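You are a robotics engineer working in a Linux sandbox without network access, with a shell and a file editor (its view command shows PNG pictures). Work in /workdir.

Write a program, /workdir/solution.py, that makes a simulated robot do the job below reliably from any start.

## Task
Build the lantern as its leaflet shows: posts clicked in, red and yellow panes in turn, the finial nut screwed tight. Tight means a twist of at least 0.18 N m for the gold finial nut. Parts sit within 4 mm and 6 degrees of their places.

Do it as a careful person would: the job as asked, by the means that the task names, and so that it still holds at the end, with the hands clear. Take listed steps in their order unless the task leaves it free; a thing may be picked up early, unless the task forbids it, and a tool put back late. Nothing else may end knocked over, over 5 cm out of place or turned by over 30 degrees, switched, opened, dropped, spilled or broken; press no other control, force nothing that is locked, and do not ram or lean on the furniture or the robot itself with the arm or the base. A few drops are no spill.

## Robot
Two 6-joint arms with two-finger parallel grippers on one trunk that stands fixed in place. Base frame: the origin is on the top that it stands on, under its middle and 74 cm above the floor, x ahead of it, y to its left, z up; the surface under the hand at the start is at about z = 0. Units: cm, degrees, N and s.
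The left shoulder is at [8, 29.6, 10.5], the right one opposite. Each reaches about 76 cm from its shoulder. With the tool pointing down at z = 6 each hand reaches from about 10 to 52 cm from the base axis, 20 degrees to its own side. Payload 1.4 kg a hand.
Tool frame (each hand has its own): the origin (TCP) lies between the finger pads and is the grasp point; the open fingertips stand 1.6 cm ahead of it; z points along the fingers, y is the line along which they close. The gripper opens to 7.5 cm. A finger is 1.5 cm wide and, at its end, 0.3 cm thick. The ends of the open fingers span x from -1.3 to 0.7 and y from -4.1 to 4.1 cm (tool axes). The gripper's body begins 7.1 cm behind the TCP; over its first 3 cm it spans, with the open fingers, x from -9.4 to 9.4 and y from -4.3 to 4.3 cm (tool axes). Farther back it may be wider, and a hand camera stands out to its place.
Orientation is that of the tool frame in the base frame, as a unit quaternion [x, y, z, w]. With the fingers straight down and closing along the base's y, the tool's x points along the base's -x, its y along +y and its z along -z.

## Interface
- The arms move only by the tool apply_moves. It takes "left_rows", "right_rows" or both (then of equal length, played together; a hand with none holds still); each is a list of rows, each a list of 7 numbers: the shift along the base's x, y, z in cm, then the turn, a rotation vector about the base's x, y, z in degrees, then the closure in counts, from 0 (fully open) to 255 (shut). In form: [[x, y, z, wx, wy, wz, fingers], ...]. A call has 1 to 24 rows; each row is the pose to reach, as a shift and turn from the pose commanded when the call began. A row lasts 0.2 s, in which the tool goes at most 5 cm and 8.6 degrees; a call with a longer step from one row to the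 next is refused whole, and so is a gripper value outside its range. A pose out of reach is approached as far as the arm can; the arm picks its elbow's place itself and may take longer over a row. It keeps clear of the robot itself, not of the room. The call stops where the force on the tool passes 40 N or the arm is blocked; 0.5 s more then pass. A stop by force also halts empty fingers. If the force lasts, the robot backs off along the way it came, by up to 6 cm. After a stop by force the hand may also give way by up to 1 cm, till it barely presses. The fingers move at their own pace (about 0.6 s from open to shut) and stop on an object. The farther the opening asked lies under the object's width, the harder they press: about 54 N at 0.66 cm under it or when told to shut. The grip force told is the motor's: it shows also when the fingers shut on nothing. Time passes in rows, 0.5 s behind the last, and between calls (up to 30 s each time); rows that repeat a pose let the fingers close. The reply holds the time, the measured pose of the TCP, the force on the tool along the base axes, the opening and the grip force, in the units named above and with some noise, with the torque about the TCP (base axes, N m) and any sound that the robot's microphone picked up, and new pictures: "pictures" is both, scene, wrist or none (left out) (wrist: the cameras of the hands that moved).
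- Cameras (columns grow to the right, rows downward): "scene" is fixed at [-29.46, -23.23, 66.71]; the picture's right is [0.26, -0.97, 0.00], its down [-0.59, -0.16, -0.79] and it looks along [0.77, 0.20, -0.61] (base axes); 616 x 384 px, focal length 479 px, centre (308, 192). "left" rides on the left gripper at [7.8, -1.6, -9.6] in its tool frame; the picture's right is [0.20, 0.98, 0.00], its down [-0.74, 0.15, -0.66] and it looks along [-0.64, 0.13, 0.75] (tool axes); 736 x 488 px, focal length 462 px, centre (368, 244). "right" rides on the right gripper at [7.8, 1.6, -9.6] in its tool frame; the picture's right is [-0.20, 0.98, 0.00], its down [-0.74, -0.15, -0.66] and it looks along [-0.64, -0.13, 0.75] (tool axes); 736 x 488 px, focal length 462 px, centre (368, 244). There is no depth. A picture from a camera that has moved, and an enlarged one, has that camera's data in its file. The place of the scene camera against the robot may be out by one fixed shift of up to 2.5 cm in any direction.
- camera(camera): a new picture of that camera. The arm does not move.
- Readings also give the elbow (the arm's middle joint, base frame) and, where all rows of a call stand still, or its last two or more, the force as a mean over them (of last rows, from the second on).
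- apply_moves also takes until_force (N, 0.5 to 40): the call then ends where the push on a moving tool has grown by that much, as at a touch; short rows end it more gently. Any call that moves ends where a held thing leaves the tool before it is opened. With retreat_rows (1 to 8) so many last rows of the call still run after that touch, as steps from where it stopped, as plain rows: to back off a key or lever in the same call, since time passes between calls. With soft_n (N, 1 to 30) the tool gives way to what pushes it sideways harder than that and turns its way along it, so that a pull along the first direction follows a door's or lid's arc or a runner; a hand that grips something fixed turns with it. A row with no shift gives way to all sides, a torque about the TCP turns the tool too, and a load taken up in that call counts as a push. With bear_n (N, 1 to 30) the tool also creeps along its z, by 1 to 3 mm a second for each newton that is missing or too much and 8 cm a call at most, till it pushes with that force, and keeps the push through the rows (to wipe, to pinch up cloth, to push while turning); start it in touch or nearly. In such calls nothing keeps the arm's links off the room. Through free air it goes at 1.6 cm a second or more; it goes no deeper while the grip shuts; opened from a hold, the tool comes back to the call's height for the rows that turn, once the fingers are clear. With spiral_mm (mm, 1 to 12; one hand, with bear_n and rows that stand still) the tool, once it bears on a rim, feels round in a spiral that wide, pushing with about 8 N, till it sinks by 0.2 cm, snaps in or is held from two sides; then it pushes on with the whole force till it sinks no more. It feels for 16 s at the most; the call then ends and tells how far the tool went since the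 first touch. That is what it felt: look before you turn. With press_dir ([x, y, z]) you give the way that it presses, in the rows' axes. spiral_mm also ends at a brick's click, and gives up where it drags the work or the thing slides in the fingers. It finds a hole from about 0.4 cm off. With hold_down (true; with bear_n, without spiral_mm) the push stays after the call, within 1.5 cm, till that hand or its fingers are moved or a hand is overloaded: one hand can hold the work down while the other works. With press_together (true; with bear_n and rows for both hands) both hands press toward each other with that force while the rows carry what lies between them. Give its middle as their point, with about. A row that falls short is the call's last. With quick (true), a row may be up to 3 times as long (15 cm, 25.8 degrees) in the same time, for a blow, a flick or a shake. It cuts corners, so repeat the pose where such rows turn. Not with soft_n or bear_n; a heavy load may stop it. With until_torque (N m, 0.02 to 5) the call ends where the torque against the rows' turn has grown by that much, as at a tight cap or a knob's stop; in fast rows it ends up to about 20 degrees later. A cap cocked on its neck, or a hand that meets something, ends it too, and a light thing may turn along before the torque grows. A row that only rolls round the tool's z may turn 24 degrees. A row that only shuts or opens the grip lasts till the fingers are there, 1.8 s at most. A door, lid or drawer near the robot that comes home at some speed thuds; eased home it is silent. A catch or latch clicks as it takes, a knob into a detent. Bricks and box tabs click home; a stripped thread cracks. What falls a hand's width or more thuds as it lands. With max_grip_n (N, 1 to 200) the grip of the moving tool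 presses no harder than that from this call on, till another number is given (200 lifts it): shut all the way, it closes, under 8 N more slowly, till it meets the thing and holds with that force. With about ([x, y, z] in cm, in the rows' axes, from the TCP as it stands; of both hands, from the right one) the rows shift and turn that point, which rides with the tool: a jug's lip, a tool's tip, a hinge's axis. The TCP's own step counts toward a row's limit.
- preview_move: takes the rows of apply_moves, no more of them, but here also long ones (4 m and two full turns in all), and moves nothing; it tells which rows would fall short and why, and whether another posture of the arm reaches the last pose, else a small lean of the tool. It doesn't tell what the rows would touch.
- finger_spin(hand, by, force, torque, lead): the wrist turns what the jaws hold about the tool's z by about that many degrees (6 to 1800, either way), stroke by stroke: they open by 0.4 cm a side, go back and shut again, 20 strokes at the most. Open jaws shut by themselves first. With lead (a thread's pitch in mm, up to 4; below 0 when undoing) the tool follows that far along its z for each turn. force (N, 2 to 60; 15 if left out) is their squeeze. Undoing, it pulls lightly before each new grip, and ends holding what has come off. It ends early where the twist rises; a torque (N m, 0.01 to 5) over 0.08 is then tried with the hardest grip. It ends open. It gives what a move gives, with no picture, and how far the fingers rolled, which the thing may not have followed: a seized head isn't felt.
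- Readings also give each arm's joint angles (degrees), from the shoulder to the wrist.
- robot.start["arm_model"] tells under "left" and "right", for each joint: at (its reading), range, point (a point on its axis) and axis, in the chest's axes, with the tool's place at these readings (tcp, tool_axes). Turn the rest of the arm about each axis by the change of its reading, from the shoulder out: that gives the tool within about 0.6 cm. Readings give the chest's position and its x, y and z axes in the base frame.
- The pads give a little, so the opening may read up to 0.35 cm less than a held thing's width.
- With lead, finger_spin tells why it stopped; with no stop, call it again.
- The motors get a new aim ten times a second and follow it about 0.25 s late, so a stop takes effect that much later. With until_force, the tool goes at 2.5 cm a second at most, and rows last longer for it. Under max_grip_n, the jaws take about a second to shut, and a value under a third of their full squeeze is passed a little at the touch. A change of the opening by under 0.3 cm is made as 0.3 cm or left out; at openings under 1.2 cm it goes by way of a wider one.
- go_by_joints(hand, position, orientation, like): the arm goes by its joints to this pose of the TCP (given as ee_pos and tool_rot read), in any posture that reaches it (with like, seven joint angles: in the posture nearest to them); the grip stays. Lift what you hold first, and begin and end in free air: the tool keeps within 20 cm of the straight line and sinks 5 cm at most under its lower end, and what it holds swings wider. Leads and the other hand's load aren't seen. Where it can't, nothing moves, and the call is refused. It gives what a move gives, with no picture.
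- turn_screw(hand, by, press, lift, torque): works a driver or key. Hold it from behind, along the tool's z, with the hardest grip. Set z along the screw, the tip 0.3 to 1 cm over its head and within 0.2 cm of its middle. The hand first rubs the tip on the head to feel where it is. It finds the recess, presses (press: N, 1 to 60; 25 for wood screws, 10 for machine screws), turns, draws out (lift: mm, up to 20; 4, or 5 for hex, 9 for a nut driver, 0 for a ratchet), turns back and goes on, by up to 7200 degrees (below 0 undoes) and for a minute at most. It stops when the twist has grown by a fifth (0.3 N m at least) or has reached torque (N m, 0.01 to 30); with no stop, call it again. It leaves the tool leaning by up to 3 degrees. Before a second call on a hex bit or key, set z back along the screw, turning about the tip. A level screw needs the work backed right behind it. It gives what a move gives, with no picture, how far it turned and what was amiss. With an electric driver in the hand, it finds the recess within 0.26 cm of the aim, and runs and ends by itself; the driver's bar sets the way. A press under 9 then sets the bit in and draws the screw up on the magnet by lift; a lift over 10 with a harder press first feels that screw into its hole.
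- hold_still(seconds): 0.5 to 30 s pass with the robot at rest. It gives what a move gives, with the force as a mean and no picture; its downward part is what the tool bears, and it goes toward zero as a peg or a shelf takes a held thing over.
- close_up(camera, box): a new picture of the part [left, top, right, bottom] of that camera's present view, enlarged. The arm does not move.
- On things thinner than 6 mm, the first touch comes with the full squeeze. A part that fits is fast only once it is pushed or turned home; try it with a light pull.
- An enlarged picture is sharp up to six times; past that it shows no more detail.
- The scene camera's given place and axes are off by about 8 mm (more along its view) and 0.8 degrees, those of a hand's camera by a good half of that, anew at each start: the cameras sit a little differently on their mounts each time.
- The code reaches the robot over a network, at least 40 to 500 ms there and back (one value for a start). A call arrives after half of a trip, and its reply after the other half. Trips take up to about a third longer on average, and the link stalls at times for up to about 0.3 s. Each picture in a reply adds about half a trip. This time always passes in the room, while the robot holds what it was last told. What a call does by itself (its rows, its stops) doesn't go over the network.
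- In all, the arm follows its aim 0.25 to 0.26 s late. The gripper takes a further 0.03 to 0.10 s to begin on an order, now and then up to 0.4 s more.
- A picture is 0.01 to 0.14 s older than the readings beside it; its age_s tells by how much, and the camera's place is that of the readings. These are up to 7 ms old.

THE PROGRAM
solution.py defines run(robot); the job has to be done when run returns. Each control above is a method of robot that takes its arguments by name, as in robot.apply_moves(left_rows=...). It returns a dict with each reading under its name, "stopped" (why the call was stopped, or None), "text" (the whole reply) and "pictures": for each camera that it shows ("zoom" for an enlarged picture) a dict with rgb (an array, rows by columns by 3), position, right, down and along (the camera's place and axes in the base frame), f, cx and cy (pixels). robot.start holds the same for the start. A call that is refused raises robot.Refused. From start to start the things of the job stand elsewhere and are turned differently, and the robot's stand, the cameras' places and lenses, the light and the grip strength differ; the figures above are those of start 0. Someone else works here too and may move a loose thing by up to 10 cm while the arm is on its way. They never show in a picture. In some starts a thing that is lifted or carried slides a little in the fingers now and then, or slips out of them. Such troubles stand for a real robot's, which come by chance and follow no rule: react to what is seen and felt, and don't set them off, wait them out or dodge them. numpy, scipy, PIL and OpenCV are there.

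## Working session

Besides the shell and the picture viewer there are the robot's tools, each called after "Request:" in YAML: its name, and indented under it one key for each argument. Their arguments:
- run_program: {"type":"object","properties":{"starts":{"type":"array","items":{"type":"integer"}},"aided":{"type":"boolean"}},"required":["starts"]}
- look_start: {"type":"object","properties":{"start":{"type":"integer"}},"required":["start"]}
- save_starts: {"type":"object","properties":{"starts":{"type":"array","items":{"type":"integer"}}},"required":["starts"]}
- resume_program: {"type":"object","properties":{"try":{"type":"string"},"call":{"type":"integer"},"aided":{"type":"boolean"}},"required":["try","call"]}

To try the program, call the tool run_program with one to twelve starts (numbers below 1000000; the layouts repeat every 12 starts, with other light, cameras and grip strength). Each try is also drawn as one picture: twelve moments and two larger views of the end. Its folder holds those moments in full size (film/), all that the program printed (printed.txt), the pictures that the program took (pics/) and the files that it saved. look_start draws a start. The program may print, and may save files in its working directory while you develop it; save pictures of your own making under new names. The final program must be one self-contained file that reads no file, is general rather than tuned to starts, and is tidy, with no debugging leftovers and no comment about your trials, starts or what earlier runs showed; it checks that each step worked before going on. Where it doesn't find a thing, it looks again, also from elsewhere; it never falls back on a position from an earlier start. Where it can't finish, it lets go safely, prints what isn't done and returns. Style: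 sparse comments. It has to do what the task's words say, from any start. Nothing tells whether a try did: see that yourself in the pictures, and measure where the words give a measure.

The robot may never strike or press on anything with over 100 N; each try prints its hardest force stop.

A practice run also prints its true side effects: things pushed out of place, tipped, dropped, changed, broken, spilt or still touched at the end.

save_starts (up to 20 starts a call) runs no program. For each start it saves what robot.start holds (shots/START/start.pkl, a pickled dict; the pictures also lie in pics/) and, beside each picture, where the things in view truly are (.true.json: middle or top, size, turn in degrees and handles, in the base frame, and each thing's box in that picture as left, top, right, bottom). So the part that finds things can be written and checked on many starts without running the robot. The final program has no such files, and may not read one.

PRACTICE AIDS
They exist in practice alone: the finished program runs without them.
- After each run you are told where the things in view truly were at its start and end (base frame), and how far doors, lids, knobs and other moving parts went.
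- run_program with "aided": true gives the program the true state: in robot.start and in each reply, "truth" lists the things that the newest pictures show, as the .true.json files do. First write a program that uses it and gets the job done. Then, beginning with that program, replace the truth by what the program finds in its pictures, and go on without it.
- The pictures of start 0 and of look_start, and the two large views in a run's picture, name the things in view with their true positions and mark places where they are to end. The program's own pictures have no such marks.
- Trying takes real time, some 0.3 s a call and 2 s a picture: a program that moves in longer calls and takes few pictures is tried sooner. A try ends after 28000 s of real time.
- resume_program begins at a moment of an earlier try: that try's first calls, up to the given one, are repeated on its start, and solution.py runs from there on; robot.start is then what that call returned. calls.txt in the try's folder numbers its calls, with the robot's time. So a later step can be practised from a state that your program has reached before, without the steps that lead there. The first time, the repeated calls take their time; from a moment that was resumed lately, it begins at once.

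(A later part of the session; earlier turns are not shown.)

```bash
cd /workdir; sed -n 137,175p runs/031_start127/printed.txt | cut -c1-260; tail -25 runs/031_start127/printed.txt | cut -c1-300; sed -n 326,345p runs/031_start127/calls.txt | cut -c1-330
```

```text
CHECKPOINT 303 t=408
RED  [ 25.4 -10.7   1.1] 11.4 right lean 15.0 15.0
  [307] fix pane rack: 0.98:47 all 0.97:215 palm(3.6,0.5) pane rack(0.3,0.1)
  [310] fix pane rack: 0.99:58 all 0.98:266 palm(1.4,0.1) pane rack(0.3,0.0)
  [314] closed right lag [-0.2  0.5  1.9] F [0.6 0.  0.1] tq [-0.02 -0.03 -0.02] w 0.33 []
  watch 506 12.1 [[48. 14. 21.]] [-26.  22.  69.  68. -45. 106.]
  [320] fix base: 0.91:200/0.96:79 all 0.91:588 | 0.94:107/1.00:43 all 0.88:435 palm(1.5,0.5) palm(2.0,0.5) red(5.5,0.7) base(0.1,0.2)
  [325] fix base: 0.91:228/0.88:51 all 0.93:596 | 0.91:99/1.00:32 all 0.89:403 palm(0.8,0.3) palm(0.3,0.1) red(0.5,0.3) base(0.0,0.0)
  miss [0.09 0.86] None None
  [327] lower 0.7 at [-0.    0.07  0.68] right lag [-0.8 -0.1  1.5] F [1.2 1.3 0.9] tq [-0.06  0.   -0.03] w 0.33 []
  [328] lower -0.1 at [0.04 0.02 0.08] right lag [-0.3  0.2  2.8] F [2.4 2.9 3.5] tq [ 0.04  0.03 -0.07] w 0.33 []
  [332] fix base: 0.91:228 all 0.88:559 | 0.85:100 all 0.87:401 palm(1.0,0.1) palm(0.4,0.1) base(0.1,0.0)
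  confirm red [ 0.68 79.77] 0.3 4.2 None
CHECKPOINT 332 t=445
RED  [ 34.9 -15.9   1.1] 9.3 right lean 15.0 15.0
  [337] fix pane rack: 1.00:58 all 0.98:240 palm(6.6,0.7) pane rack(0.6,0.0)
  [340] fix pane rack: 1.00:69 all 0.99:318 palm(1.0,0.2) pane rack(0.5,0.2)
  [343] closed right lag [-0.8  0.1  0.5] F [ 0.1  0.2 -0.8] tq [ 0.01 -0.02 -0.02] w 0.33 []
Setback: the red slipped out of the fingers
  sweep 1112 [0.12 0.27 1.  ]
  review base 0.85 [0.2 0.1] [0.4 1.  1.  0.8 0.5 0.7 0.8 0.9]
  review pane rack 0.91 [0.4 0.4] [0.6 1.  1.  1. ]
  review post rack 0.92 [0.3 0.1] []
  review roof 0.93 [0.2 0.2] []
  review nut 0.85 [0.1 0.5] []
  print [ 54.95 125.  ] [ 38.74 125.  ]
  print [ 33.76 125.  ] [ 53.85 125.  ]
  scan red 0.38 [ 54.5 -28. ] [ 0.02 -0.1 ]
  print [10.32 75.  ] [10.42 75.  ]
  print [10.4 75. ] [10.6 75. ]
  scan red 0.37 [ 51.5 -40. ] [0.1 0.1]
  print [ 81.78 100.  ] [15.23 50.  ]
  print [ 9.78 50.  ] [ 93.74 100.  ]
  scan red 0.37 [ 67. -19.] [0.24 0.17]
  print [ 38.3 100. ] [ 93.54 119.  ]
  print [ 92.97 119.  ] [ 38.06 100.  ]
  scan red 0.33 [ 67.5 -22.5] [0.17 0.07]
  print [  0. 135.] [ 13.48 125.  ]
  print [ 71.27 125.  ] [133.88 150.  ]
  print [ 15.44 125.  ] [ 44.58 125.  ]
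  scan red 0.31 [ 53.5 -44.5] [0.12 0.02]
  seat red [ 41.99 -35.83   0.47] 0.0
  seat red [ 51.03 -28.87   0.38] 0.0
  seat red [ 36.32 -25.92   0.45] 0.0
  seat red [34.65 -5.3   1.01] 0.07205262997524357
  sweep 1113 [0.09 0.28 0.61]
  print [36.74 75.  ] [50.4 98. ]
  print [50.16 98.  ] [37.26 75.  ]
  scan red 0.48 [ 51.  -40.5] [0.51 0.4 ]
  print [30.26 75.  ] [15.66 75.  ]
  print [16.04 75.  ] [30.42 75.  ]
  scan red 0.45 [ 51.5 -44. ] [0.64 0.58]
  print [48.19 65.  ] [21.25 61.  ]
  print [18.88 58.  ] [49.51 65.  ]
  scan red 0.44 [ 67. -19.] [0.19 0.08]
  print [ 40.18 100.  ] [74.42 75.  ]
  print [73.31 98.  ] [ 35.75 100.  ]
  scan red 0.33 [ 53. -38.] [ 0.09 -0.05]
  print [24.22 50.  ] [73.23 85.  ]
  print [74.37 80.  ] [20.83 50.  ]
  scan red 0.33 [ 67.5 -23. ] [0.19 0.05]
Giving up: too many setbacks
Not done: red, yellow, yellow, yellow, roof, nut
cpu 157 calls 1035 pics 348 t 1988.9
326 439.4 s apply_moves
327 441.0 s apply_moves
328 441.9 s apply_moves
329 443.4 s apply_moves
330 444.8 s apply_moves
331 444.8 s camera
332 445.0 s camera
333 450.2 s apply_moves
334 451.0 s apply_moves
335 456.4 s apply_moves
336 458.1 s apply_moves
337 458.2 s camera
338 459.6 s apply_moves
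339 460.4 s apply_moves
340 460.4 s camera
341 461.6 s apply_moves
342 462.4 s apply_moves
343 464.5 s apply_moves
344 466.1 s apply_moves
345 468.4 s apply_moves
```

```bash
cd /workdir; ls runs/031_start127/film | head -20; ls runs/031_start127/pics | grep -c png; ls runs/031_start127 | grep -v "^[fks][0-9]" | head; cat w/mont.py
```

```text
00_0s.png
01_55s.png
02_113s.png
03_177s.png
04_283s.png
05_434s.png
06_712s.png
07_883s.png
08_1091s.png
09_1356s.png
10_1674s.png
11_1989s.png
351
calls.txt
film
film.png
pics
printed.txt
solution.py
v0048.pkl
import sys
from PIL import Image, ImageDraw
out=sys.argv[1]; cols=int(sys.argv[2]); sc=float(sys.argv[3]); fs=sys.argv[4:]
ims=[Image.open(f).convert('RGB') for f in fs]
w=int(max(i.width for i in ims)*sc); h=int(max(i.height for i in ims)*sc)
rows=(len(ims)+cols-1)//cols
m=Image.new('RGB',(w*cols,h*rows))
for k,i in enumerate(ims):
    j=i.resize((int(i.width*sc),int(i.height*sc)),Image.LANCZOS)
    ImageDraw.Draw(j).text((3,3),fs[k].split('/')[-1],fill=(0,255,255))
    m.paste(j,((k%cols)*w,(k//cols)*h))
m.save(out)
```

```bash
cd /workdir; ls runs/031_start127/pics/*.png | sed -n '88,112p' | xargs -n1 basename | tr '\n' ' '; python3 w/mont.py /tmp/m.png 3 0.8 $(ls runs/031_start127/pics/*_right.png | awk -F/ '{n=substr($NF,1,3)+0; if(n>=95 && n<=135) print}' | head -9)
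```

```text
199_left.png 200_right.png 213_left.png 214_right.png 218_left.png 222_left.png 228_left.png 231_right.png 234_left.png 235_right.png 237_left.png 238_right.png 257_left.png 258_right.png 263_right.png 266_right.png 275_right.png 276_left.png 282_right.png 283_left.png 297_right.png 298_left.png 304_right.png 307_right.png 317_right.png 
```

View /tmp/m.png

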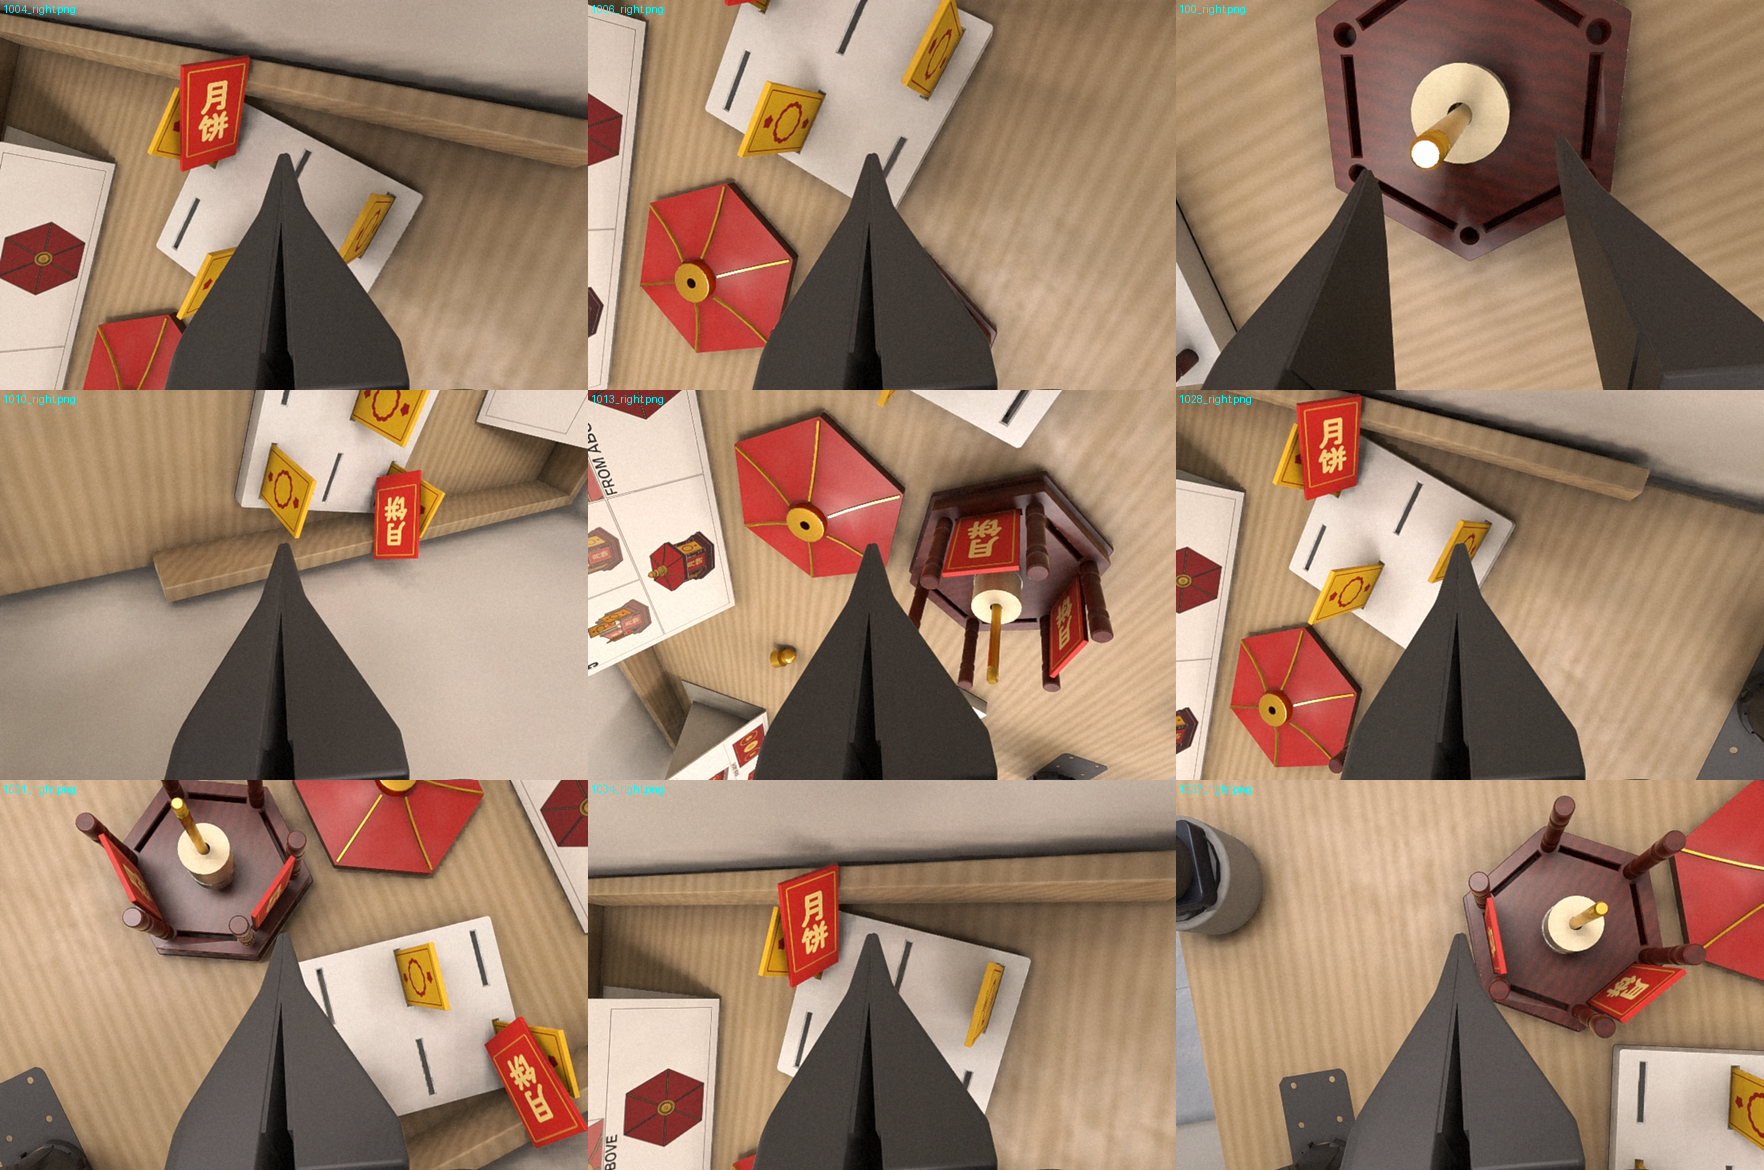

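```bash
cd /workdir; grep -l "slipped" runs/*/printed.txt; grep -c "before slid" runs/0[23]*/printed.txt; grep -h "before slid" runs/02[5-9]*/printed.txt runs/03*/printed.txt | cut -c1-200 | head -20
```

```text
runs/031_start127/printed.txt
runs/020_start16/printed.txt:0
runs/021_start16/printed.txt:1
runs/022_start21/printed.txt:0
runs/023_start26/printed.txt:0
runs/024_start25/printed.txt:0
runs/025_start104/printed.txt:0
runs/025_start107/printed.txt:0
runs/026_start28/printed.txt:0
runs/027_start31/printed.txt:1
runs/028_start113/printed.txt:0
runs/028_start114/printed.txt:0
runs/028_start119/printed.txt:1
runs/029_start119/printed.txt:0
runs/030_start119/printed.txt:0
runs/031_start120/printed.txt:0
runs/031_start123/printed.txt:0
runs/031_start127/printed.txt:0
runs/031_start128/printed.txt:0
runs/031_start130/printed.txt:1
  [152] before slid: 0.00:0/0.18:28 all 0.81:260 | 0.97:47/0.81:18 all 0.97:223 palm(5.3,1.2) palm(3.6,0.6) post(0.2,1.7) post rack(0.2,0.3)
  [512] before slid: 0.86:91/0.48:47 all 0.83:386 | 0.71:109/0.71:44 all 0.78:284 palm(1.1,0.2) palm(0.3,0.1) yellow(5.7,3.9) base(0.5,0.1)
  [351] before slid: 1.00:27/0.64:113 all 0.82:292 | 0.96:82/0.25:67 all 0.79:303 palm(0.4,0.1) palm(0.4,0.1) red(1.2,1.4) pane rack(0.2,0.1)
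```

```bash
cd /workdir; for s in 120 123 128 130; do echo == $s; grep -n "Setback\|^[A-Z][A-Z]* \|built\|cpu" runs/031_start$s/printed.txt | grep -v CHECKPOINT | cut -c1-150; done
```

```text
== 120
20:RING  [ 36.8 -14.4   2.6] 9.9 right lean 25.0 25.0
44:POST  [ 44.  -13.9   1.4] 12.9 right lean 15.0 15.0
60:POST  [40.1 -7.8  1.4] 12.8 right lean 15.0 15.0
75:POST  [32.9 -8.1  1.4] 13.1 right lean 10.0 10.0
89:POST  [ 29.5 -14.6   1.4] 12.9 right lean 10.0 10.0
104:POST  [ 33.4 -20.7   1.4] 12.8 right lean 10.0 10.0
120:POST  [ 40.6 -20.4   1.4] 11.5 right lean 10.0 10.0
136:RED  [ 31.2 -11.5   1.1] 10.1 left lean 35.0 35.0
153:RED  [ 37.  -20.6   1.1] 9.1 right lean 40.0 40.0
167:RED DETOUR [54.4 11.6  0.5] 5.4 left lean 55.0 55.0
180:RED  [ 42.  -11.    1.1] 10.2 left lean 35.0 35.0
193:YELLOW  [ 31.5 -17.6   1.1] 9.5 left lean 40.0 40.0
216:YELLOW  [36.5 -8.1  1.1] 7.6 left lean 50.0 50.0
232:YELLOW  [ 42.3 -17.2   1.1] 5.4 right lean 55.0 55.0
245:ROOF  [ 36.8 -14.3   9.9] 11.0 right lean 35.0 35.0
258:NUT DETOUR [26. 14.  0.] 6.2 right lean 40.0 34.0
264:NUT  [ 36.8 -14.3  14. ] 8.9 right lean 20.0 20.0
306:Setback: the base is not seen where it was
311:The lantern is built.
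312:cpu 80 calls 786 pics 179 t 1106.8
== 123
20:RING  [28.3 -7.5  2.6] 8.9 left lean 25.0 25.0
34:POST  [35.6 -8.1  1.4] 12.1 left lean 25.0 25.0
52:POST  [32.3 -1.6  1.4] 12.9 left lean 16.0 15.0
69:POST  [25.1 -1.   1.4] 12.8 left lean 15.0 15.0
84:POST  [21.  -7.   1.4] 12.8 left lean 15.0 15.0
100:POST  [ 24.1 -13.5   1.4] 12.4 left lean 20.0 20.0
118:POST  [ 31.4 -14.    1.4] 11.2 right lean 40.0 40.0
136:RED  [ 27.8 -13.8   1.1] 9.3 right lean 10.0 10.0
149:RED  [23.  -4.1  1.1] 6.8 right lean 15.0 15.0
163:RED DETOUR [ 35.5 -26.1   0.5] 4.1 right lean 20.0 20.0
177:RED  [33.8 -4.8  1.1] 7.0 right lean 10.0 10.0
191:YELLOW  [ 22.6 -10.3   1.1] 9.4 right lean 20.0 20.0
204:YELLOW  [ 33.4 -11.1   1.1] 5.9 right lean 15.0 15.0
217:YELLOW DETOUR [ 35.5 -26.    0.5] 5.4 right lean 30.0 30.0
230:YELLOW  [28.6 -1.3  1.1] 8.6 right lean 10.0 10.0
244:ROOF  [28.2 -7.6  9.9] 11.9 right lean 25.0 25.0
258:NUT DETOUR [46.  4.  0.] 4.2 left lean 16.0 16.0
265:NUT DETOUR [40.  8.  0.] 6.7 right lean 39.0 34.0
271:NUT  [28.2 -7.5 14. ] 8.9 left lean 25.0 25.0
377:Setback: row 1 steps farther than a row can; nothing moved
439:The lantern is built.
440:cpu 148 calls 965 pics 223 t 1498.1
== 128
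20:RING  [ 17.2 -10.7   2.6] 8.0 right lean 25.0 25.0
33:POST  [23.5 -7.1  1.4] 12.9 left lean 15.0 15.0
48:POST  [17.3 -3.4  1.4] 12.8 left lean 15.0 15.0
63:POST  [11.  -6.9  1.4] 12.9 left lean 10.0 10.0
81:POST  [ 10.9 -14.2   1.4] 12.4 left lean 20.0 20.0
98:POST  [ 17.1 -17.8   1.4] 12.1 left lean 25.0 25.0
115:POST  [ 23.4 -14.3   1.4] 12.1 left lean 25.0 25.0
132:RED  [ 20.2 -16.    1.1] 11.0 right lean 20.0 20.0
145:RED  [ 10.9 -10.5   1.1] 10.0 right lean 10.0 10.0
159:RED  [20.3 -5.2  1.1] 7.8 right lean 5.0 5.0
193:YELLOW DETOUR [ 23.4 -10.7   1.1] 3.2 right lean 30.0 30.0
206:YELLOW  [ 14.  -16.    1.1] 5.8 left lean 25.0 25.0
246:Setback: the yellow does not go in
263:YELLOW  [ 14.2 -16.4   1.1] 3.9 left lean 25.0 25.0
277:YELLOW  [ 23.4 -10.8   1.1] 10.1 right lean 15.0 15.0
290:YELLOW  [13.9 -5.7  1.1] 9.3 right lean 30.0 30.0
309:ROOF  [ 17.2 -11.    9.9] 12.0 right lean 20.0 20.0
325:Setback: the roof does not sit right
332:ROOF  [ 17.1 -11.2   9.9] 11.5 left lean 25.0 25.0
345:NUT DETOUR [40. -4.  0.] 2.1 left lean 36.0 31.0
351:NUT DETOUR [ 40. -12.   0.] 6.7 right lean 34.0 39.0
358:NUT  [ 17.1 -11.1  14. ] 8.9 right lean 25.0 25.0
407:The lantern is built.
408:cpu 133 calls 1029 pics 241 t 1559.8
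== 130
21:RING  [24.2 -9.1  2.6] 8.5 left lean 35.0 35.0
35:POST  [30.9 -6.6  1.4] 12.8 left lean 15.0 15.0
51:POST  [25.3 -2.   1.4] 13.0 left lean 10.0 10.0
67:POST  [18.5 -4.5  1.4] 12.9 left lean 10.0 10.0
84:POST  [ 17.3 -11.6   1.4] 12.8 left lean 15.0 15.0
104:POST  [ 22.8 -16.3   1.4] 12.0 right lean 25.0 25.0
118:POST  [ 29.6 -13.8   1.4] 11.9 left lean 25.0 25.0
134:RED  [17.9 -8.1  1.1] 9.6 right lean 10.0 10.0
148:RED DETOUR [ 38.1 -26.4   0.5] 6.9 right lean 30.0 30.0
168:RED  [ 26.2 -15.1   1.1] 9.0 right lean 10.0 10.0
181:RED DETOUR [ 38.  -26.5   0.5] 5.1 right lean 15.0 15.0
194:RED  [28.  -4.4  1.1] 6.8 right lean 5.0 5.0
214:YELLOW  [ 20.  -14.    1.1] 4.9 right lean 10.0 10.0
230:YELLOW DETOUR [ 38.1 -26.5   0.5] 7.2 right lean 15.0 15.0
243:YELLOW  [21.9 -3.3  1.1] 10.5 right lean 11.0 10.0
256:YELLOW DETOUR [ 38.1 -26.4   0.5] 5.6 right lean 35.0 35.0
269:YELLOW  [ 30.2 -10.2   1.1] 9.0 right lean 10.0 10.0
284:ROOF  [24.1 -9.2  9.9] 11.8 right lean 25.0 25.0
298:NUT DETOUR [48. 10.  0.] 6.0 left lean 48.0 29.0
304:NUT  [24.  -9.2 14. ] 8.7 left lean 25.0 25.0
355:The lantern is built.
356:cpu 89 calls 835 pics 197 t 1263.0
```

```bash
cd /workdir; sed -n 159,345p runs/031_start128/printed.txt | grep -v "scan\|sweep" | sed "s/ None//g; s/ \[\]$//" | cut -c1-175
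```

```text
RED  [20.3 -5.2  1.1] 7.8 right lean 5.0 5.0
  [366] fix pane rack: 1.00:103 all 0.99:295 palm(4.0,1.0) pane rack(0.4,0.1)
  [369] fix pane rack: 0.97:98 all 0.98:268 palm(1.0,0.1) pane rack(0.5,0.1)
  [371] closed right lag [-1.3 -0.2  1.6] F [ 0.8 -0.1  4.4] tq [-0.17 -0.01  0.  ] w 0.33
  [374] glance base: 0.85:241/0.97:67 all 0.89:584 palm(3.5,0.5) red(0.6,0.3) base(0.3,0.2)
  watch 385 14.1 [[34. 25. 26.]] [-22. -10.  93.  82. -34.  92.]
  [378] fix base: 0.88:270/0.93:67 all 0.89:707 | 0.78:161/0.71:78 all 0.70:494 palm(3.3,0.4) palm(3.7,0.5) red(1.3,0.4) base(0.2,0.0)
  [386] fix base: 0.89:239/0.86:35 all 0.90:687 | 0.81:188/1.00:49 all 0.74:516 palm(0.8,0.3) palm(0.9,0.1) red(0.3,0.2) base(0.3,0.0)
  miss [0.14 0.57]
  [388] lower 0.7 at [-0.11 -0.16  1.4 ] right lag [-2.  -2.9  7.7] F [ 2.1 -1.  21.7] tq [-0.08  0.02  0.01] w 0.33
  [393] fix base: 0.89:242/0.91:34 all 0.90:692 | 0.79:188/1.00:51 all 0.73:522 palm(0.3,0.0) palm(0.6,0.1) red(0.6,0.2) base(0.1,0.1)
  miss [0.05 0.41]
  [395] lower 0.7 at [-0.13 -0.06  1.43] right lag [-2.3 -0.8  7.8] F [ 1.2 -0.4 21.1] tq [-0.28 -0.37 -0.08] w 0.32
  [399] fix base: 0.90:239/0.91:33 all 0.92:695 | 0.80:187/0.98:52 all 0.73:523 palm(0.5,0.1) palm(0.3,0.1) red(0.3,0.1) base(0.2,0.0)
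  miss [0.11 0.24]
  [402] lower 0.7 at [-0.13 -0.1   1.36] right lag [-3.1 -2.1  8. ] F [ 0.6 -1.1 23.5] tq [-0.26 -0.37  0.03] w 0.33
  [406] fix base: 0.89:239/0.88:25 all 0.91:686 | 0.80:187/0.98:51 all 0.74:522 palm(0.2,0.1) palm(0.4,0.1) red(0.4,0.3) base(0.0,0.0)
  miss [0.09 0.46]
  [411] lower 0.7 at [-0.2  -0.02  1.33] right lag [-4.4 -0.6  7.5] F [-2.5 -1.1 17.7] tq [-0.31 -0.45 -0.09] w 0.33
  [415] fix base: 0.87:243/0.89:27 all 0.90:688 | 0.78:194/1.00:54 all 0.72:529 palm(0.2,0.1) palm(0.5,0.1) red(3.3,2.3) base(0.1,0.0)
  miss [0.05 2.12]
  [419] fix base: 0.86:253/0.89:27 all 0.90:693 | 0.78:191/1.00:53 all 0.73:511 palm(0.6,0.2) palm(0.7,0.1) red(0.1,0.1) base(0.2,0.0)
  miss [0.24 0.18]
  [422] lower 0.7 at [-0.06 -0.1   1.4 ] right lag [-1.1 -2.1  7.3] F [ 0.5 -1.4 22. ] tq [-0.21 -0.26  0.03] w 0.33
  [426] fix base: 0.87:253/0.93:41 all 0.89:701 | 0.79:187/1.00:51 all 0.73:519 palm(0.7,0.2) palm(0.5,0.0) red(0.6,0.3) base(0.2,0.0)
  miss [0.07 0.44]
  [428] lower 0.7 at [-0.22 -0.06  1.42] right lag [-2.6 -0.7  8.4] F [ 0.2 -0.2 21.5] tq [-0.33 -0.36 -0.02] w 0.33
  [432] fix base: 0.88:244/0.90:39 all 0.89:692 | 0.77:184/1.00:69 all 0.75:535 palm(0.8,0.1) palm(0.5,0.1) red(0.4,0.1) base(0.2,0.0)
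  miss [0.11 0.19]
  [434] lower 0.7 at [-0.01 -0.09  0.9 ] right lag [-1.8 -0.3  2.7] F [ 0.2 -0.7  1.3] tq [-0.04  0.02  0.04] w 0.32
  [435] lower -0.1 at [ 0.04 -0.1  -0.02] right lag [-1.5 -1.4  2.9] F [0.9 3.5 7.6] tq [-0.18 -0.23 -0.06] w 0.32
  [439] fix base: 0.84:210 all 0.88:636 | 0.72:202 all 0.74:585 palm(1.0,0.2) palm(1.6,0.2) base(0.1,0.0)
  confirm red [ 0.98 97.22] 0.1 0.1
CHECKPOINT 439 t=618
YELLOW DETOUR [ 23.4 -10.7   1.1] 3.2 right lean 30.0 30.0
  [443] fix pane rack: 1.00:59 all 0.99:140 palm(5.0,1.2) pane rack(0.5,0.1)
  [445] fix pane rack: 1.00:72 all 0.99:156 palm(0.4,0.2) pane rack(0.2,0.1)
  [447] closed right lag [-0.5 -2.1 -0. ] F [0.5 0.7 0.6] tq [-0.02  0.05 -0.01] w 0.32
  watch 497 13.8 [[46.  9. 20.]] [-26.   3. 111.  28. -64. 111.]
  [454] fix base: 0.88:102/0.98:80 all 0.88:419 | 0.88:73/0.98:65 all 0.89:266 palm(1.0,0.4) palm(3.3,0.3) yellow(0.9,0.6) base(0.3,0.0)
  [461] fix base: 0.88:102/0.93:27 all 0.88:459 | 0.98:71/0.98:43 all 0.92:240 palm(0.7,0.3) palm(1.0,0.1) yellow(1.9,0.9) base(0.4,0.2)
  miss [0.19 1.01]
  [465] lower 0.7 at [-0.05  0.04  0.78] right lag [-1.  -3.7  1.3] F [ 0.5 -1.3  1.7] tq [-0.08  0.04  0.02] w 0.32
  [466] lower -0.1 at [ 0.02 -0.06 -0.03] right lag [-0.8 -4.3  1.5] F [-1.1  0.7  5.4] tq [-0.25  0.02  0.01] w 0.32
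  [470] fix base: 0.81:101 all 0.86:423 | 0.83:71 all 0.85:246 palm(0.9,0.3) palm(0.6,0.1) base(0.1,0.1)
  confirm yellow [ 0.9  56.44] 0.14 0.4
CHECKPOINT 470 t=671
YELLOW  [ 14.  -16.    1.1] 5.8 left lean 25.0 25.0
  [475] fix base: 0.78:106 all 0.89:430 palm(1.2,0.3) base(0.1,0.1)
  [478] fix base: 0.79:118 all 0.92:481 palm(0.7,0.2) base(0.3,0.0)
  [480] closed left lag [0.1 1.1 2.2] F [ 0.7 -2.6  2.5] tq [-0.01  0.01  0.  ] w 0.33
  [483] glance base: 1.00:22/0.99:67 all 0.97:172 palm(6.2,0.4) yellow(4.9,2.0) base(0.4,0.1)
  watch 54 3.6 [[ 15. -40.  39.]] [  7. -31.  79.  82.   0. -66.]
  [487] fix base: 0.83:128/0.97:65 all 0.82:525 | 0.00:0/0.00:0 all 0.00:0 palm(4.3,0.3) palm(0.0,0.0) yellow(6.8,3.7) base(0.2,0.1)
  [494] fix base: 0.85:116/0.95:21 all 0.90:458 | 0.00:0/0.00:0 all 0.00:0 palm(0.6,0.3) palm(0.0,0.0) yellow(3.0,3.3) base(0.3,0.6)
  miss [0.4  3.96]
  [498] fix base: 0.80:129/0.96:46 all 0.90:509 | 0.00:0/0.00:0 all 0.00:0 palm(1.0,0.2) palm(0.0,0.0) yellow(3.1,1.0) base(0.3,0.0)
  miss [0.43 1.29]
  [506] lower 0.7 at [-0.04  0.14  1.38] left lag [-7.  8.  7.] F [-4.4 -1.  14. ] tq [0.05 0.03 0.01] w 0.32
  [511] fix base: 0.76:134/1.00:30 all 0.86:489 | 0.00:0/0.00:0 all 0.00:0 palm(0.4,0.1) palm(0.0,0.0) yellow(1.4,1.0) base(0.2,0.1)
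  miss [0.18 0.89]
  [515] lower 0.7 at [0.01 0.08 1.49] left lag [-3.7  4.   7.4] F [-2.1 -2.3 12.3] tq [0.   0.01 0.02] w 0.32
  [520] fix base: 0.82:129/0.89:27 all 0.89:498 | 0.00:0/0.00:0 all 0.00:0 palm(0.4,0.1) palm(0.0,0.0) yellow(0.5,0.4) base(0.1,0.1)
  miss [0.2  0.62]
  [528] lower 0.7 at [-0.04  0.03  1.48] left lag [-7.6  7.5  7.3] F [-3.2 -0.6 13.9] tq [0.08 0.13 0.06] w 0.32
  [533] fix base: 0.79:128/0.90:30 all 0.88:496 | 0.00:0/0.00:0 all 0.00:0 palm(0.4,0.2) palm(0.0,0.0) yellow(0.7,0.9) base(0.2,0.3)
  miss [0.17 0.9 ]
  [539] lower 0.7 at [0.07 0.07 1.49] left lag [-2.1  3.1  6.7] F [-1.7 -1.6 10.5] tq [ 0.   -0.02  0.04] w 0.32
  [543] fix base: 0.82:124/0.96:25 all 0.90:486 | 0.00:0/0.00:0 all 0.00:0 palm(0.5,0.0) palm(0.0,0.0) yellow(2.4,2.9) base(0.3,0.0)
  miss [0.29 2.75]
  [547] fix base: 0.80:138/0.82:38 all 0.85:506 | 0.00:0/0.00:0 all 0.00:0 palm(0.5,0.1) palm(0.0,0.0) yellow(2.6,0.7) base(0.3,0.0)
  miss [0.13 0.84]
  [555] lower 0.7 at [0.24 0.16 1.62] left lag [-7.3  8.3  9.2] F [-3.2  0.8 15.5] tq [0.03 0.04 0.06] w 0.32
  [560] fix base: 0.82:138/0.80:34 all 0.87:522 | 0.00:0/0.00:0 all 0.00:0 palm(1.1,0.1) palm(0.0,0.0) yellow(0.3,0.2) base(0.6,0.6)
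  miss [0.32 0.65]
  [563] lower 0.7 at [0.13 0.09 1.61] left lag [-0.2  2.1 11.2] F [-2.1 -0.4 14.3] tq [ 0.   -0.07  0.06] w 0.32
  [567] fix base: 0.79:131/1.00:27 all 0.87:499 | 0.00:0/0.00:0 all 0.00:0 palm(0.6,0.1) palm(0.0,0.0) yellow(2.0,2.1) base(0.1,0.1)
  miss [0.35 2.11]
  [571] fix base: 0.78:142/0.84:43 all 0.86:515 | 0.00:0/0.00:0 all 0.00:0 palm(0.9,0.2) palm(0.0,0.0) yellow(1.8,1.3) base(0.4,0.1)
  miss [0.19 1.7 ]
  [579] lower 0.7 at [ 0.   -0.04  1.28] left lag [-12.6   8.9   4.7] F [-4.3  5.1  6.5] tq [-0.13 -0.07  0.04] w 0.32
  [584] fix base: 0.82:138/0.80:39 all 0.87:518 | 0.00:0/0.00:0 all 0.00:0 palm(1.0,0.2) palm(0.0,0.0) yellow(0.4,0.1) base(0.6,0.6)
  miss [0.29 0.5 ]
  [592] lower 0.7 at [-0.07  0.07  1.64] left lag [-7.3  5.2 11.7] F [-3.8  2.2 18.1] tq [ 0.   -0.03  0.01] w 0.32
  [597] fix base: 0.78:136/0.73:39 all 0.84:517 | 0.00:0/0.00:0 all 0.00:0 palm(0.2,0.0) palm(0.0,0.0) yellow(1.2,0.9) base(0.1,0.1)
  miss [0.14 0.56]
  [603] lower 0.7 at [0.   0.03 1.66] left lag [-3.5  5.8 11.3] F [-1.7 -0.6 17.4] tq [ 0.06 -0.06  0.03] w 0.32
Setback: the yellow does not go in
  review base 0.82 [0.3 0.2] [1.  1.  0.6 0.9 0.9 0.9 0.4 0.8]
  review pane rack 0.97 [0.2 0.1] [1. 1.]
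  review post rack 0.89 [0.3 0. ]
  review roof 0.87 [0.1 0.1]
  review nut 0.78 [0.1 0.7]
CHECKPOINT 632 t=869
  watch 145 13.3 [[ 49. -12.  25.]] [  9.  28.  79.  82.  31. 107.]
  [637] fix base: 0.87:95/1.00:67 all 0.92:392 | 0.66:103/0.98:64 all 0.83:328 palm(2.6,0.5) palm(2.8,0.5) yellow(2.7,4.2) base(0.1,0.2)
  [644] fix base: 0.77:112/1.00:23 all 0.91:431 | 0.71:117/0.98:61 all 0.86:357 palm(1.1,0.2) palm(0.6,0.2) yellow(0.4,0.6) base(0.2,0.3)
  miss [0.09 0.78]
  [646] lower 0.7 at [-0.01 -0.02  0.68] left lag [-0.6  1.4  0. ] F [ 1.  -0.1  1.4] tq [0.02 0.02 0.  ] w 0.32
  [647] lower -0.1 at [-0.02 -0.02  0.01] left lag [-0.9  1.3  0.6] F [0.7 0.5 2.5] tq [ 0.05  0.05 -0.02] w 0.32
  [651] fix base: 0.79:101 all 0.92:425 | 0.54:134 all 0.81:404 palm(2.0,0.3) palm(1.1,0.2) base(0.3,0.0)
  confirm yellow [ 0.99 80.04] 0.19 3.5
CHECKPOINT 651 t=894
YELLOW  [ 14.2 -16.4   1.1] 3.9 left lean 25.0 25.0
  [655] fix base: 0.83:111 all 0.92:419 palm(1.5,0.3) base(0.1,0.2)
  [658] fix base: 0.85:124 all 0.91:425 palm(1.1,0.1) base(0.6,0.0)
  [662] closed left lag [-2.9 -0.4 -1.2] F [ 2.3 -3.3  0.6] tq [-0.01  0.07  0.1 ] w 0.33
  [665] glance base: 0.84:88/1.00:42 all 0.86:313 palm(6.4,0.2) yellow(2.2,1.3) base(0.4,0.1)
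  watch 68 4.0 [[ 20. -41.  34.]] [ -0. -26.  89.  82.  14. -77.]
  [669] fix base: 0.86:119/0.99:74 all 0.80:551 | 0.96:22/0.00:0 all 0.97:96 palm(4.9,0.6) palm(2.5,0.6) yellow(1.1,0.5) base(0.5,0.0)
  [675] fix base: 0.80:128/0.81:15 all 0.86:500 | 0.96:21/0.00:0 all 0.94:95 palm(0.4,0.2) palm(0.7,0.2) yellow(0.3,0.7) base(0.6,0.2)
  miss [0.18 1.13]
  [679] lower 0.7 at [0.02 0.01 0.5 ] left lag [1.  2.7 0.3] F [ 0.5 -5.4  1.1] tq [ 0.05 -0.01  0.02] w 0.33
  [680] lower -0.1 at [-0.03  0.01  0.12] left lag [0.7 2.8 1.9] F [ 0.  -7.1  4.7] tq [0.07 0.04 0.05] w 0.33
  [684] fix base: 0.81:119 all 0.85:509 | 0.95:21 all 0.97:93 palm(1.2,0.4) palm(1.2,0.2) base(0.2,0.1)
  confirm yellow [ 0.97 28.84] 0.14 2.7
CHECKPOINT 684 t=936
YELLOW  [ 23.4 -10.8   1.1] 10.1 right lean 15.0 15.0
  [689] fix pane rack: 1.00:101 all 0.99:212 palm(3.0,1.0) pane rack(0.3,0.2)
  [692] fix pane rack: 0.97:118 all 0.97:250 palm(0.6,0.1) pane rack(0.3,0.2)
  [694] closed right lag [ 0.2  1.3 -0.9] F [-0.7  0.   0.1] tq [0.04 0.01 0.01] w 0.33
  watch 498 13.6 [[45. 11. 21.]] [-24.  -7. 127.   5. -62. 103.]
  [701] fix base: 0.84:145/0.98:80 all 0.90:548 | 0.84:57/1.00:49 all 0.86:237 palm(1.9,0.2) palm(4.1,0.7) yellow(1.2,0.8) base(0.5,0.1)
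  [707] fix base: 0.77:145/0.94:36 all 0.86:526 | 0.98:61/0.94:31 all 0.87:238 palm(0.4,0.1) palm(0.4,0.1) yellow(1.1,0.5) base(0.4,0.3)
  miss [0.11 0.84]
  [710] lower 0.7 at [ 0.03 -0.01  0.82] right lag [-2.6 -1.5  0.9] F [ 0.9 -0.8  0.9] tq [-0.04  0.05  0.02] w 0.33
  [711] lower -0.1 at [ 0.04  0.03 -0.02] right lag [-2.3 -1.2  1.2] F [1.7 0.9 5.6] tq [0.14 0.07 0.06] w 0.33
  [715] fix base: 0.82:134 all 0.87:497 | 0.78:62 all 0.85:255 palm(1.0,0.2) palm(0.4,0.0) base(0.2,0.0)
  confirm yellow [ 1.   46.93] 0.27 3.3
CHECKPOINT 715 t=984
YELLOW  [13.9 -5.7  1.1] 9.3 right lean 30.0 30.0
  [720] fix pane rack: 1.00:65 all 0.98:128 palm(4.2,0.9) pane rack(0.4,0.0)
  [723] fix pane rack: 1.00:70 all 0.99:150 palm(1.0,0.1) pane rack(0.6,0.1)
  [727] closed right lag [0.4 0.4 0.5] F [-0.2 -0.5 -0.1] tq [ 0.01 -0.03 -0.01] w 0.32
  [730] glance base: 1.00:7/0.98:81 all 0.98:179 palm(6.3,0.1) yellow(1.3,0.5) base(0.5,0.1)
  watch 381 14.1 [[ 9. 23. 25.]] [-22. -22. 122.  82. -45.  -1.]
  [734] fix base: 0.95:73/0.97:71 all 0.86:484 | 0.90:141/0.99:78 all 0.89:450 palm(5.7,0.7) palm(2.9,0.4) yellow(0.9,0.4) base(0.2,0.0)
  [742] fix base: 0.79:72/0.95:41 all 0.88:483 | 0.72:122/0.97:35 all 0.78:416 palm(0.9,0.2) palm(1.3,0.2) yellow(4.9,0.8) base(0.4,0.2)
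  miss [0.45 0.82]
  [746] fix base: 0.91:69/0.96:51 all 0.90:490 | 0.87:119/0.98:61 all 0.81:446 palm(0.3,0.1) palm(0.4,0.1) yellow(0.6,0.2) base(0.2,0.1)
  miss [0.13 0.67]
  [748] lower 0.7 at [-0.04 -0.16  1.28] right lag [ 0.2 -1.6  8.1] F [-1.3 -2.5 19. ] tq [-0.33  0.27  0.01] w 0.33
  [752] fix base: 0.87:78/0.94:54 all 0.91:505 | 0.83:127/0.98:45 all 0.82:437 palm(0.8,0.2) palm(0.4,0.1) yellow(2.1,1.3) base(0.2,0.0)
  miss [0.15 1.15]
  [756] lower 0.7 at [0.06 0.06 0.9 ] right lag [ 0.4 -0.9  3.4] F [-0.6  2.3  1.1] tq [-0.03 -0.06 -0.02] w 0.32
  [757] lower -0.1 at [0.03 0.06 0.02] right lag [ 0.6 -0.4  4.1] F [-0.8  2.1  3.9] tq [-0.05  0.04 -0.01] w 0.32
  [761] fix base: 0.76:67 all 0.88:499 | 0.77:152 all 0.84:491 palm(0.7,0.1) palm(0.7,0.2) base(0.1,0.1)
  confirm yellow [ 0.98 79.51] 0.24 3.3
CHECKPOINT 761 t=1039
ROOF  [ 17.2 -11.    9.9] 12.0 right lean 20.0 20.0
  [765] glance roof: 0.94:35 all 0.94:35 palm(5.6,0.4) roof(0.4,0.1)
  [767] fix roof: 0.92:192 all 0.92:192 palm(4.4,0.6) roof(0.3,0.0)
  [770] fix roof: 0.90:209 all 0.90:209 palm(0.7,0.1) roof(0.2,0.1)
  [774] closed right lag [0.7 1.  3.1] F [-2.6 -2.9  0.7] tq [ 0.07 -0.07  0.01] w 3.59
  watch 483 11.1 [[ 7. 16. 30.]] [-40. -22. 117.  69. -48. -33.]
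  [780] fix base: 0.00:0/0.89:209 all 0.89:209 | 0.61:124/0.91:160 all 0.84:552 palm(3.4,0.5) palm(2.6,0.3) roof(0.6,0.7) base(0.2,0.1)
  [784] fix base: 0.00:0/0.90:204 all 0.90:204 | 0.63:110/0.88:173 all 0.81:481 palm(0.5,0.0) palm(0.4,0.2) roof(0.0,0.1) base(0.4,0.1)
  miss [0.09 0.26]
  [787] lower 2.8 at [-0.09  0.03  2.9 ] right lag [ 0.2 -2.3  2.4] F [1.9 1.3 0.7] tq [-0.04  0.04  0.04] w 3.58
  CUT right 788 q [ 60. -20. 116.  63.   0.  -5.] tcp [ 17.26 -10.94  14.8 ] cam [  9.83 -20.16  21.26] elbow [2.41, -36.21, 35.3] F [-2.5 -0.9 -0.7] ["right joints allow a tu
  [788] lower -0.1 at [0.1  0.16 0.72] right lag [0. 0. 0.] F [-2.5 -0.9 -0.7] tq [ 0.01 -0.02  0.  ] w 3.46 ["stopped in row 6 (right hand): the force on the tool changed by 
  CUT right 789 q [ 61. -20. 118.  62.  -0.  -4.] tcp [ 17.   -10.97  14.23] cam [  9.55 -20.11  20.78] elbow [2.51, -36.29, 35.29] F [ 0.8 -1.5  1. ] ["right joints allow a t
  [789] seek at [-0.16  0.13  0.15] right lag [0. 0. 0.] F [ 0.8 -1.5  1. ] tq [-0.07  0.   -0.02] w 3.46 ['the right tool went since the first touch: [-0.16, -0.07, -0.57]', 
  [793] fix base: 0.00:0 all 0.85:182 | 0.67:94 all 0.82:358 palm(1.6,0.3) palm(1.3,0.3) base(0.6,1.0)
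  confirm roof [  0.87 371.99] 0.19 9.6
Setback: the roof does not sit right
  review base 0.85 [0.3 0.2] [0.9]
  review pane rack 0.96 [0.2 0.1]
  review post rack 0.91 [0.2 0.2]
  review nut 0.88 [0.3 0.4]
CHECKPOINT 817 t=1143
ROOF  [ 17.1 -11.2   9.9] 11.5 left lean 25.0 25.0
  [820] fix base: 0.00:0 all 0.78:182 palm(5.1,0.2) base(0.5,0.0)
  [823] fix base: 0.00:0 all 0.83:207 palm(0.5,0.0) base(0.3,0.0)
  [827] closed left lag [2.4 1.7 0.4] F [-0.6  3.6 -0.2] tq [-0.15  0.02 -0.06] w 3.56
  watch 240 9.7 [[ 42. -20.  29.]] [ -3.   6. 102.  82.  37. 103.]
  [832] fix base: 0.00:0/0.86:217 all 0.86:217 | 0.56:133/0.91:135 all 0.80:513 palm(3.1,0.2) palm(4.9,0.5) roof(1.3,6.7) base(0.7,0.3)
  [836] fix base: 0.00:0/0.85:216 all 0.85:216 | 0.59:120/0.90:140 all 0.79:460 palm(0.7,0.2) palm(0.7,0.2) roof(0.1,0.1) base(0.3,0.0)
  miss [0.13 0.71]
  [837] lower 2.8 at [-0.03 -0.09  2.72] left lag [ 0.   0.1 -1.3] F [ 1.1 -5.4  1.3] tq [ 0.08  0.02 -0.02] w 3.46
  [838] lower -0.1 at [ 0.09 -0.13  0.36] left lag [ 0.9 -1.   2.5] F [-0.2 -2.   1.3] tq [0.08 0.   0.01] w 3.46
  [842] fix base: 0.00:0 all 0.86:188 | 0.54:115 all 0.78:398 palm(0.3,0.2) palm(0.6,0.3) base(0.2,0.2)
  confirm roof [  0.86 401.29] 0.09 1.4
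CHECKPOINT 842 t=1174
NUT DETOUR [40. -4.  0.] 2.1 left lean 36.0 31.0
```

```bash
cd /workdir; grep -n "hardest" runs/031_start130/printed.txt | head -3 | cut -c1-420; sed -n 104,134p runs/031_start130/printed.txt | sed "s/ None//g; s/ \[\]$//" | cut -c1-230; sed -n 236,262p runs/031_start130/calls.txt | tr '\n' ';'; grep -l "hardest press" runs/*/printed.txt
```

```text
121:  [261] closed left lag [ 0.9  0.  -0.1] F [-0.2  0.6 -0.3] tq [ 0.04 -0.01  0.04] w 1.29 ['hardest press of base, trunk or arm so far: 36 N']
126:  [275] lower 0.4 at [ 0.03 -0.01  0.45] left lag [-1.   0.  -0.3] F [ 2.6 -5.8  1.5] tq [0.03 0.02 0.02] w 1.29 ['hardest press of base, trunk or arm so far: 36 N']
127:  [276] lower -0.1 at [-0.01 -0.06  0.05] left lag [-1.1 -0.5  0.7] F [ 3.8 -6.9  4.9] tq [ 0.1  -0.02  0.02] w 1.25 ['hardest press of base, trunk or arm so far: 36 N']
POST  [ 22.8 -16.3   1.4] 12.0 right lean 25.0 25.0
  [224] fix post rack: 1.00:81 all 0.99:197 palm(6.9,0.8) post rack(0.5,0.3)
  [227] fix post rack: 1.00:95 all 0.97:220 palm(1.2,0.1) post rack(0.5,0.0)
  [230] closed right lag [-0.5  0.1  0.8] F [-2.1 -5.   0.5] tq [0.03 0.03 0.07] w 1.29
  watch 567 14.5 [[17. 11. 22.]] [-45.  -2. 102.  52. -55.   4.]
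  [236] fix base: 0.95:175/0.94:76 all 0.95:510 | 0.95:143/0.97:36 all 0.93:413 palm(1.0,0.2) palm(0.8,0.3) post(1.6,0.5) base(0.0,0.3)
  [241] fix base: 0.88:196/0.94:82 all 0.92:566 | 0.96:139/0.94:33 all 0.93:408 palm(0.5,0.2) palm(0.3,0.1) post(0.2,0.3) base(0.1,0.0)
  miss [0.18 0.36]
  [245] lower 0.4 at [0.01 0.08 0.5 ] right lag [-1.5 -1.  -0. ] F [-0.5 -0.8  0.7] tq [-0.02  0.06 -0.02] w 1.29
  [246] lower -0.1 at [0.03 0.04 0.13] right lag [-1.3 -0.6  1.7] F [-0.6 -1.1  9.8] tq [-0.07  0.16  0.01] w 1.29
  [247] press at [ 0.04  0.   -0.04] 0.4 right lag [-0.8 -0.5  2.9] F [-0.8 -1.4 14.1] tq [0.   0.15 0.03] w 1.29 ['heard: snap']
  [252] fix base: 0.97:176 all 0.94:512 | 0.95:131 all 0.93:409 palm(0.9,0.3) palm(0.3,0.2) base(0.2,0.1)
  confirm post [  0.93 117.53] 0.12 0.2
CHECKPOINT 252 t=387
POST  [ 29.6 -13.8   1.4] 11.9 left lean 25.0 25.0
  [257] fix post rack: 0.99:72 all 0.98:149 palm(3.0,1.1) post rack(0.3,0.1)
  [259] fix post rack: 0.97:75 all 0.97:174 palm(0.5,0.2) post rack(0.2,0.3)
  [261] closed left lag [ 0.9  0.  -0.1] F [-0.2  0.6 -0.3] tq [ 0.04 -0.01  0.04] w 1.29 ['hardest press of base, trunk or arm so far: 36 N']
  watch 105 12.0 [[ 54. -24.  30.]] [ -8.  27.  74.  78.  39. 111.]
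  [267] fix base: 1.00:41/0.94:88 all 0.95:197 | 0.90:167/0.92:30 all 0.91:299 palm(3.3,0.4) palm(3.6,0.5) post(0.9,0.2) base(0.2,0.2)
  [272] fix base: 0.89:90/0.89:97 all 0.87:292 | 0.91:154/0.85:28 all 0.90:277 palm(0.7,0.3) palm(0.5,0.1) post(0.1,0.1) base(0.1,0.0)
  miss [0.16 0.11]
  [275] lower 0.4 at [ 0.03 -0.01  0.45] left lag [-1.   0.  -0.3] F [ 2.6 -5.8  1.5] tq [0.03 0.02 0.02] w 1.29 ['hardest press of base, trunk or arm so far: 36 N']
  [276] lower -0.1 at [-0.01 -0.06  0.05] left lag [-1.1 -0.5  0.7] F [ 3.8 -6.9  4.9] tq [ 0.1  -0.02  0.02] w 1.25 ['hardest press of base, trunk or arm so far: 36 N']
  [277] press at [-0.02 -0.05  0.01] 0.4 left lag [-1.4 -1.   3.4] F [ 3.1 -6.3  5.4] tq [ 0.12  0.05 -0.05] w 1.25 ['hardest press of base, trunk or arm so far: 36 N']
  [278] press at [ 0.07  0.01 -0.11] 0.2 left lag [-0.7 -0.9  5.2] F [-3.3  7.7  2.6] tq [0.03 0.02 0.03] w 1.25 ['hardest press of base, trunk or arm so far: 36 N']
  [279] press at [ 0.02 -0.01 -0.21] 0.1 left lag [-0.6 -1.   7.2] F [ 1.7 -2.6  9.5] tq [ 0.12 -0.02  0.05] w 1.25 ['heard: snap', 'hardest press of base, trunk or arm so far: 36 N']
  [284] fix base: 0.98:61 all 0.96:210 | 0.90:174 all 0.93:332 palm(0.8,0.3) palm(0.8,0.1) base(0.2,0.0)
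  confirm post [  0.97 110.51] 0.02 0.3
CHECKPOINT 284 t=430
RED  [17.9 -8.1  1.1] 9.6 right lean 10.0 10.0
236 373.1 s camera;237 374.6 s apply_moves;238 375.6 s apply_moves;239 376.5 s apply_moves;240 376.6 s camera;241 376.9 s camera;242 378.2 s apply_moves;243 379.1 s apply_moves;244 379.9 s apply_moves;245 381.4 s apply_moves;246 382.4 s apply_moves;247 383.3 s apply_moves;248 384.2 s apply_moves;249 385.2 s apply_moves;250 386.7 s apply_moves;251 386.8 s camera;252 387.1 s camera;253 391.1 s apply_moves;254 392.2 s apply_moves;255 393.3 s apply_moves;256 397.4 s apply_moves;257 397.6 s camera;258 399.0 s apply_moves;259 399.1 s camera;260 400.4 s apply_moves;261 401.4 s apply_moves;262 403.1 s apply_moves;runs/023_start26/printed.txt
runs/031_start130/printed.txt
```

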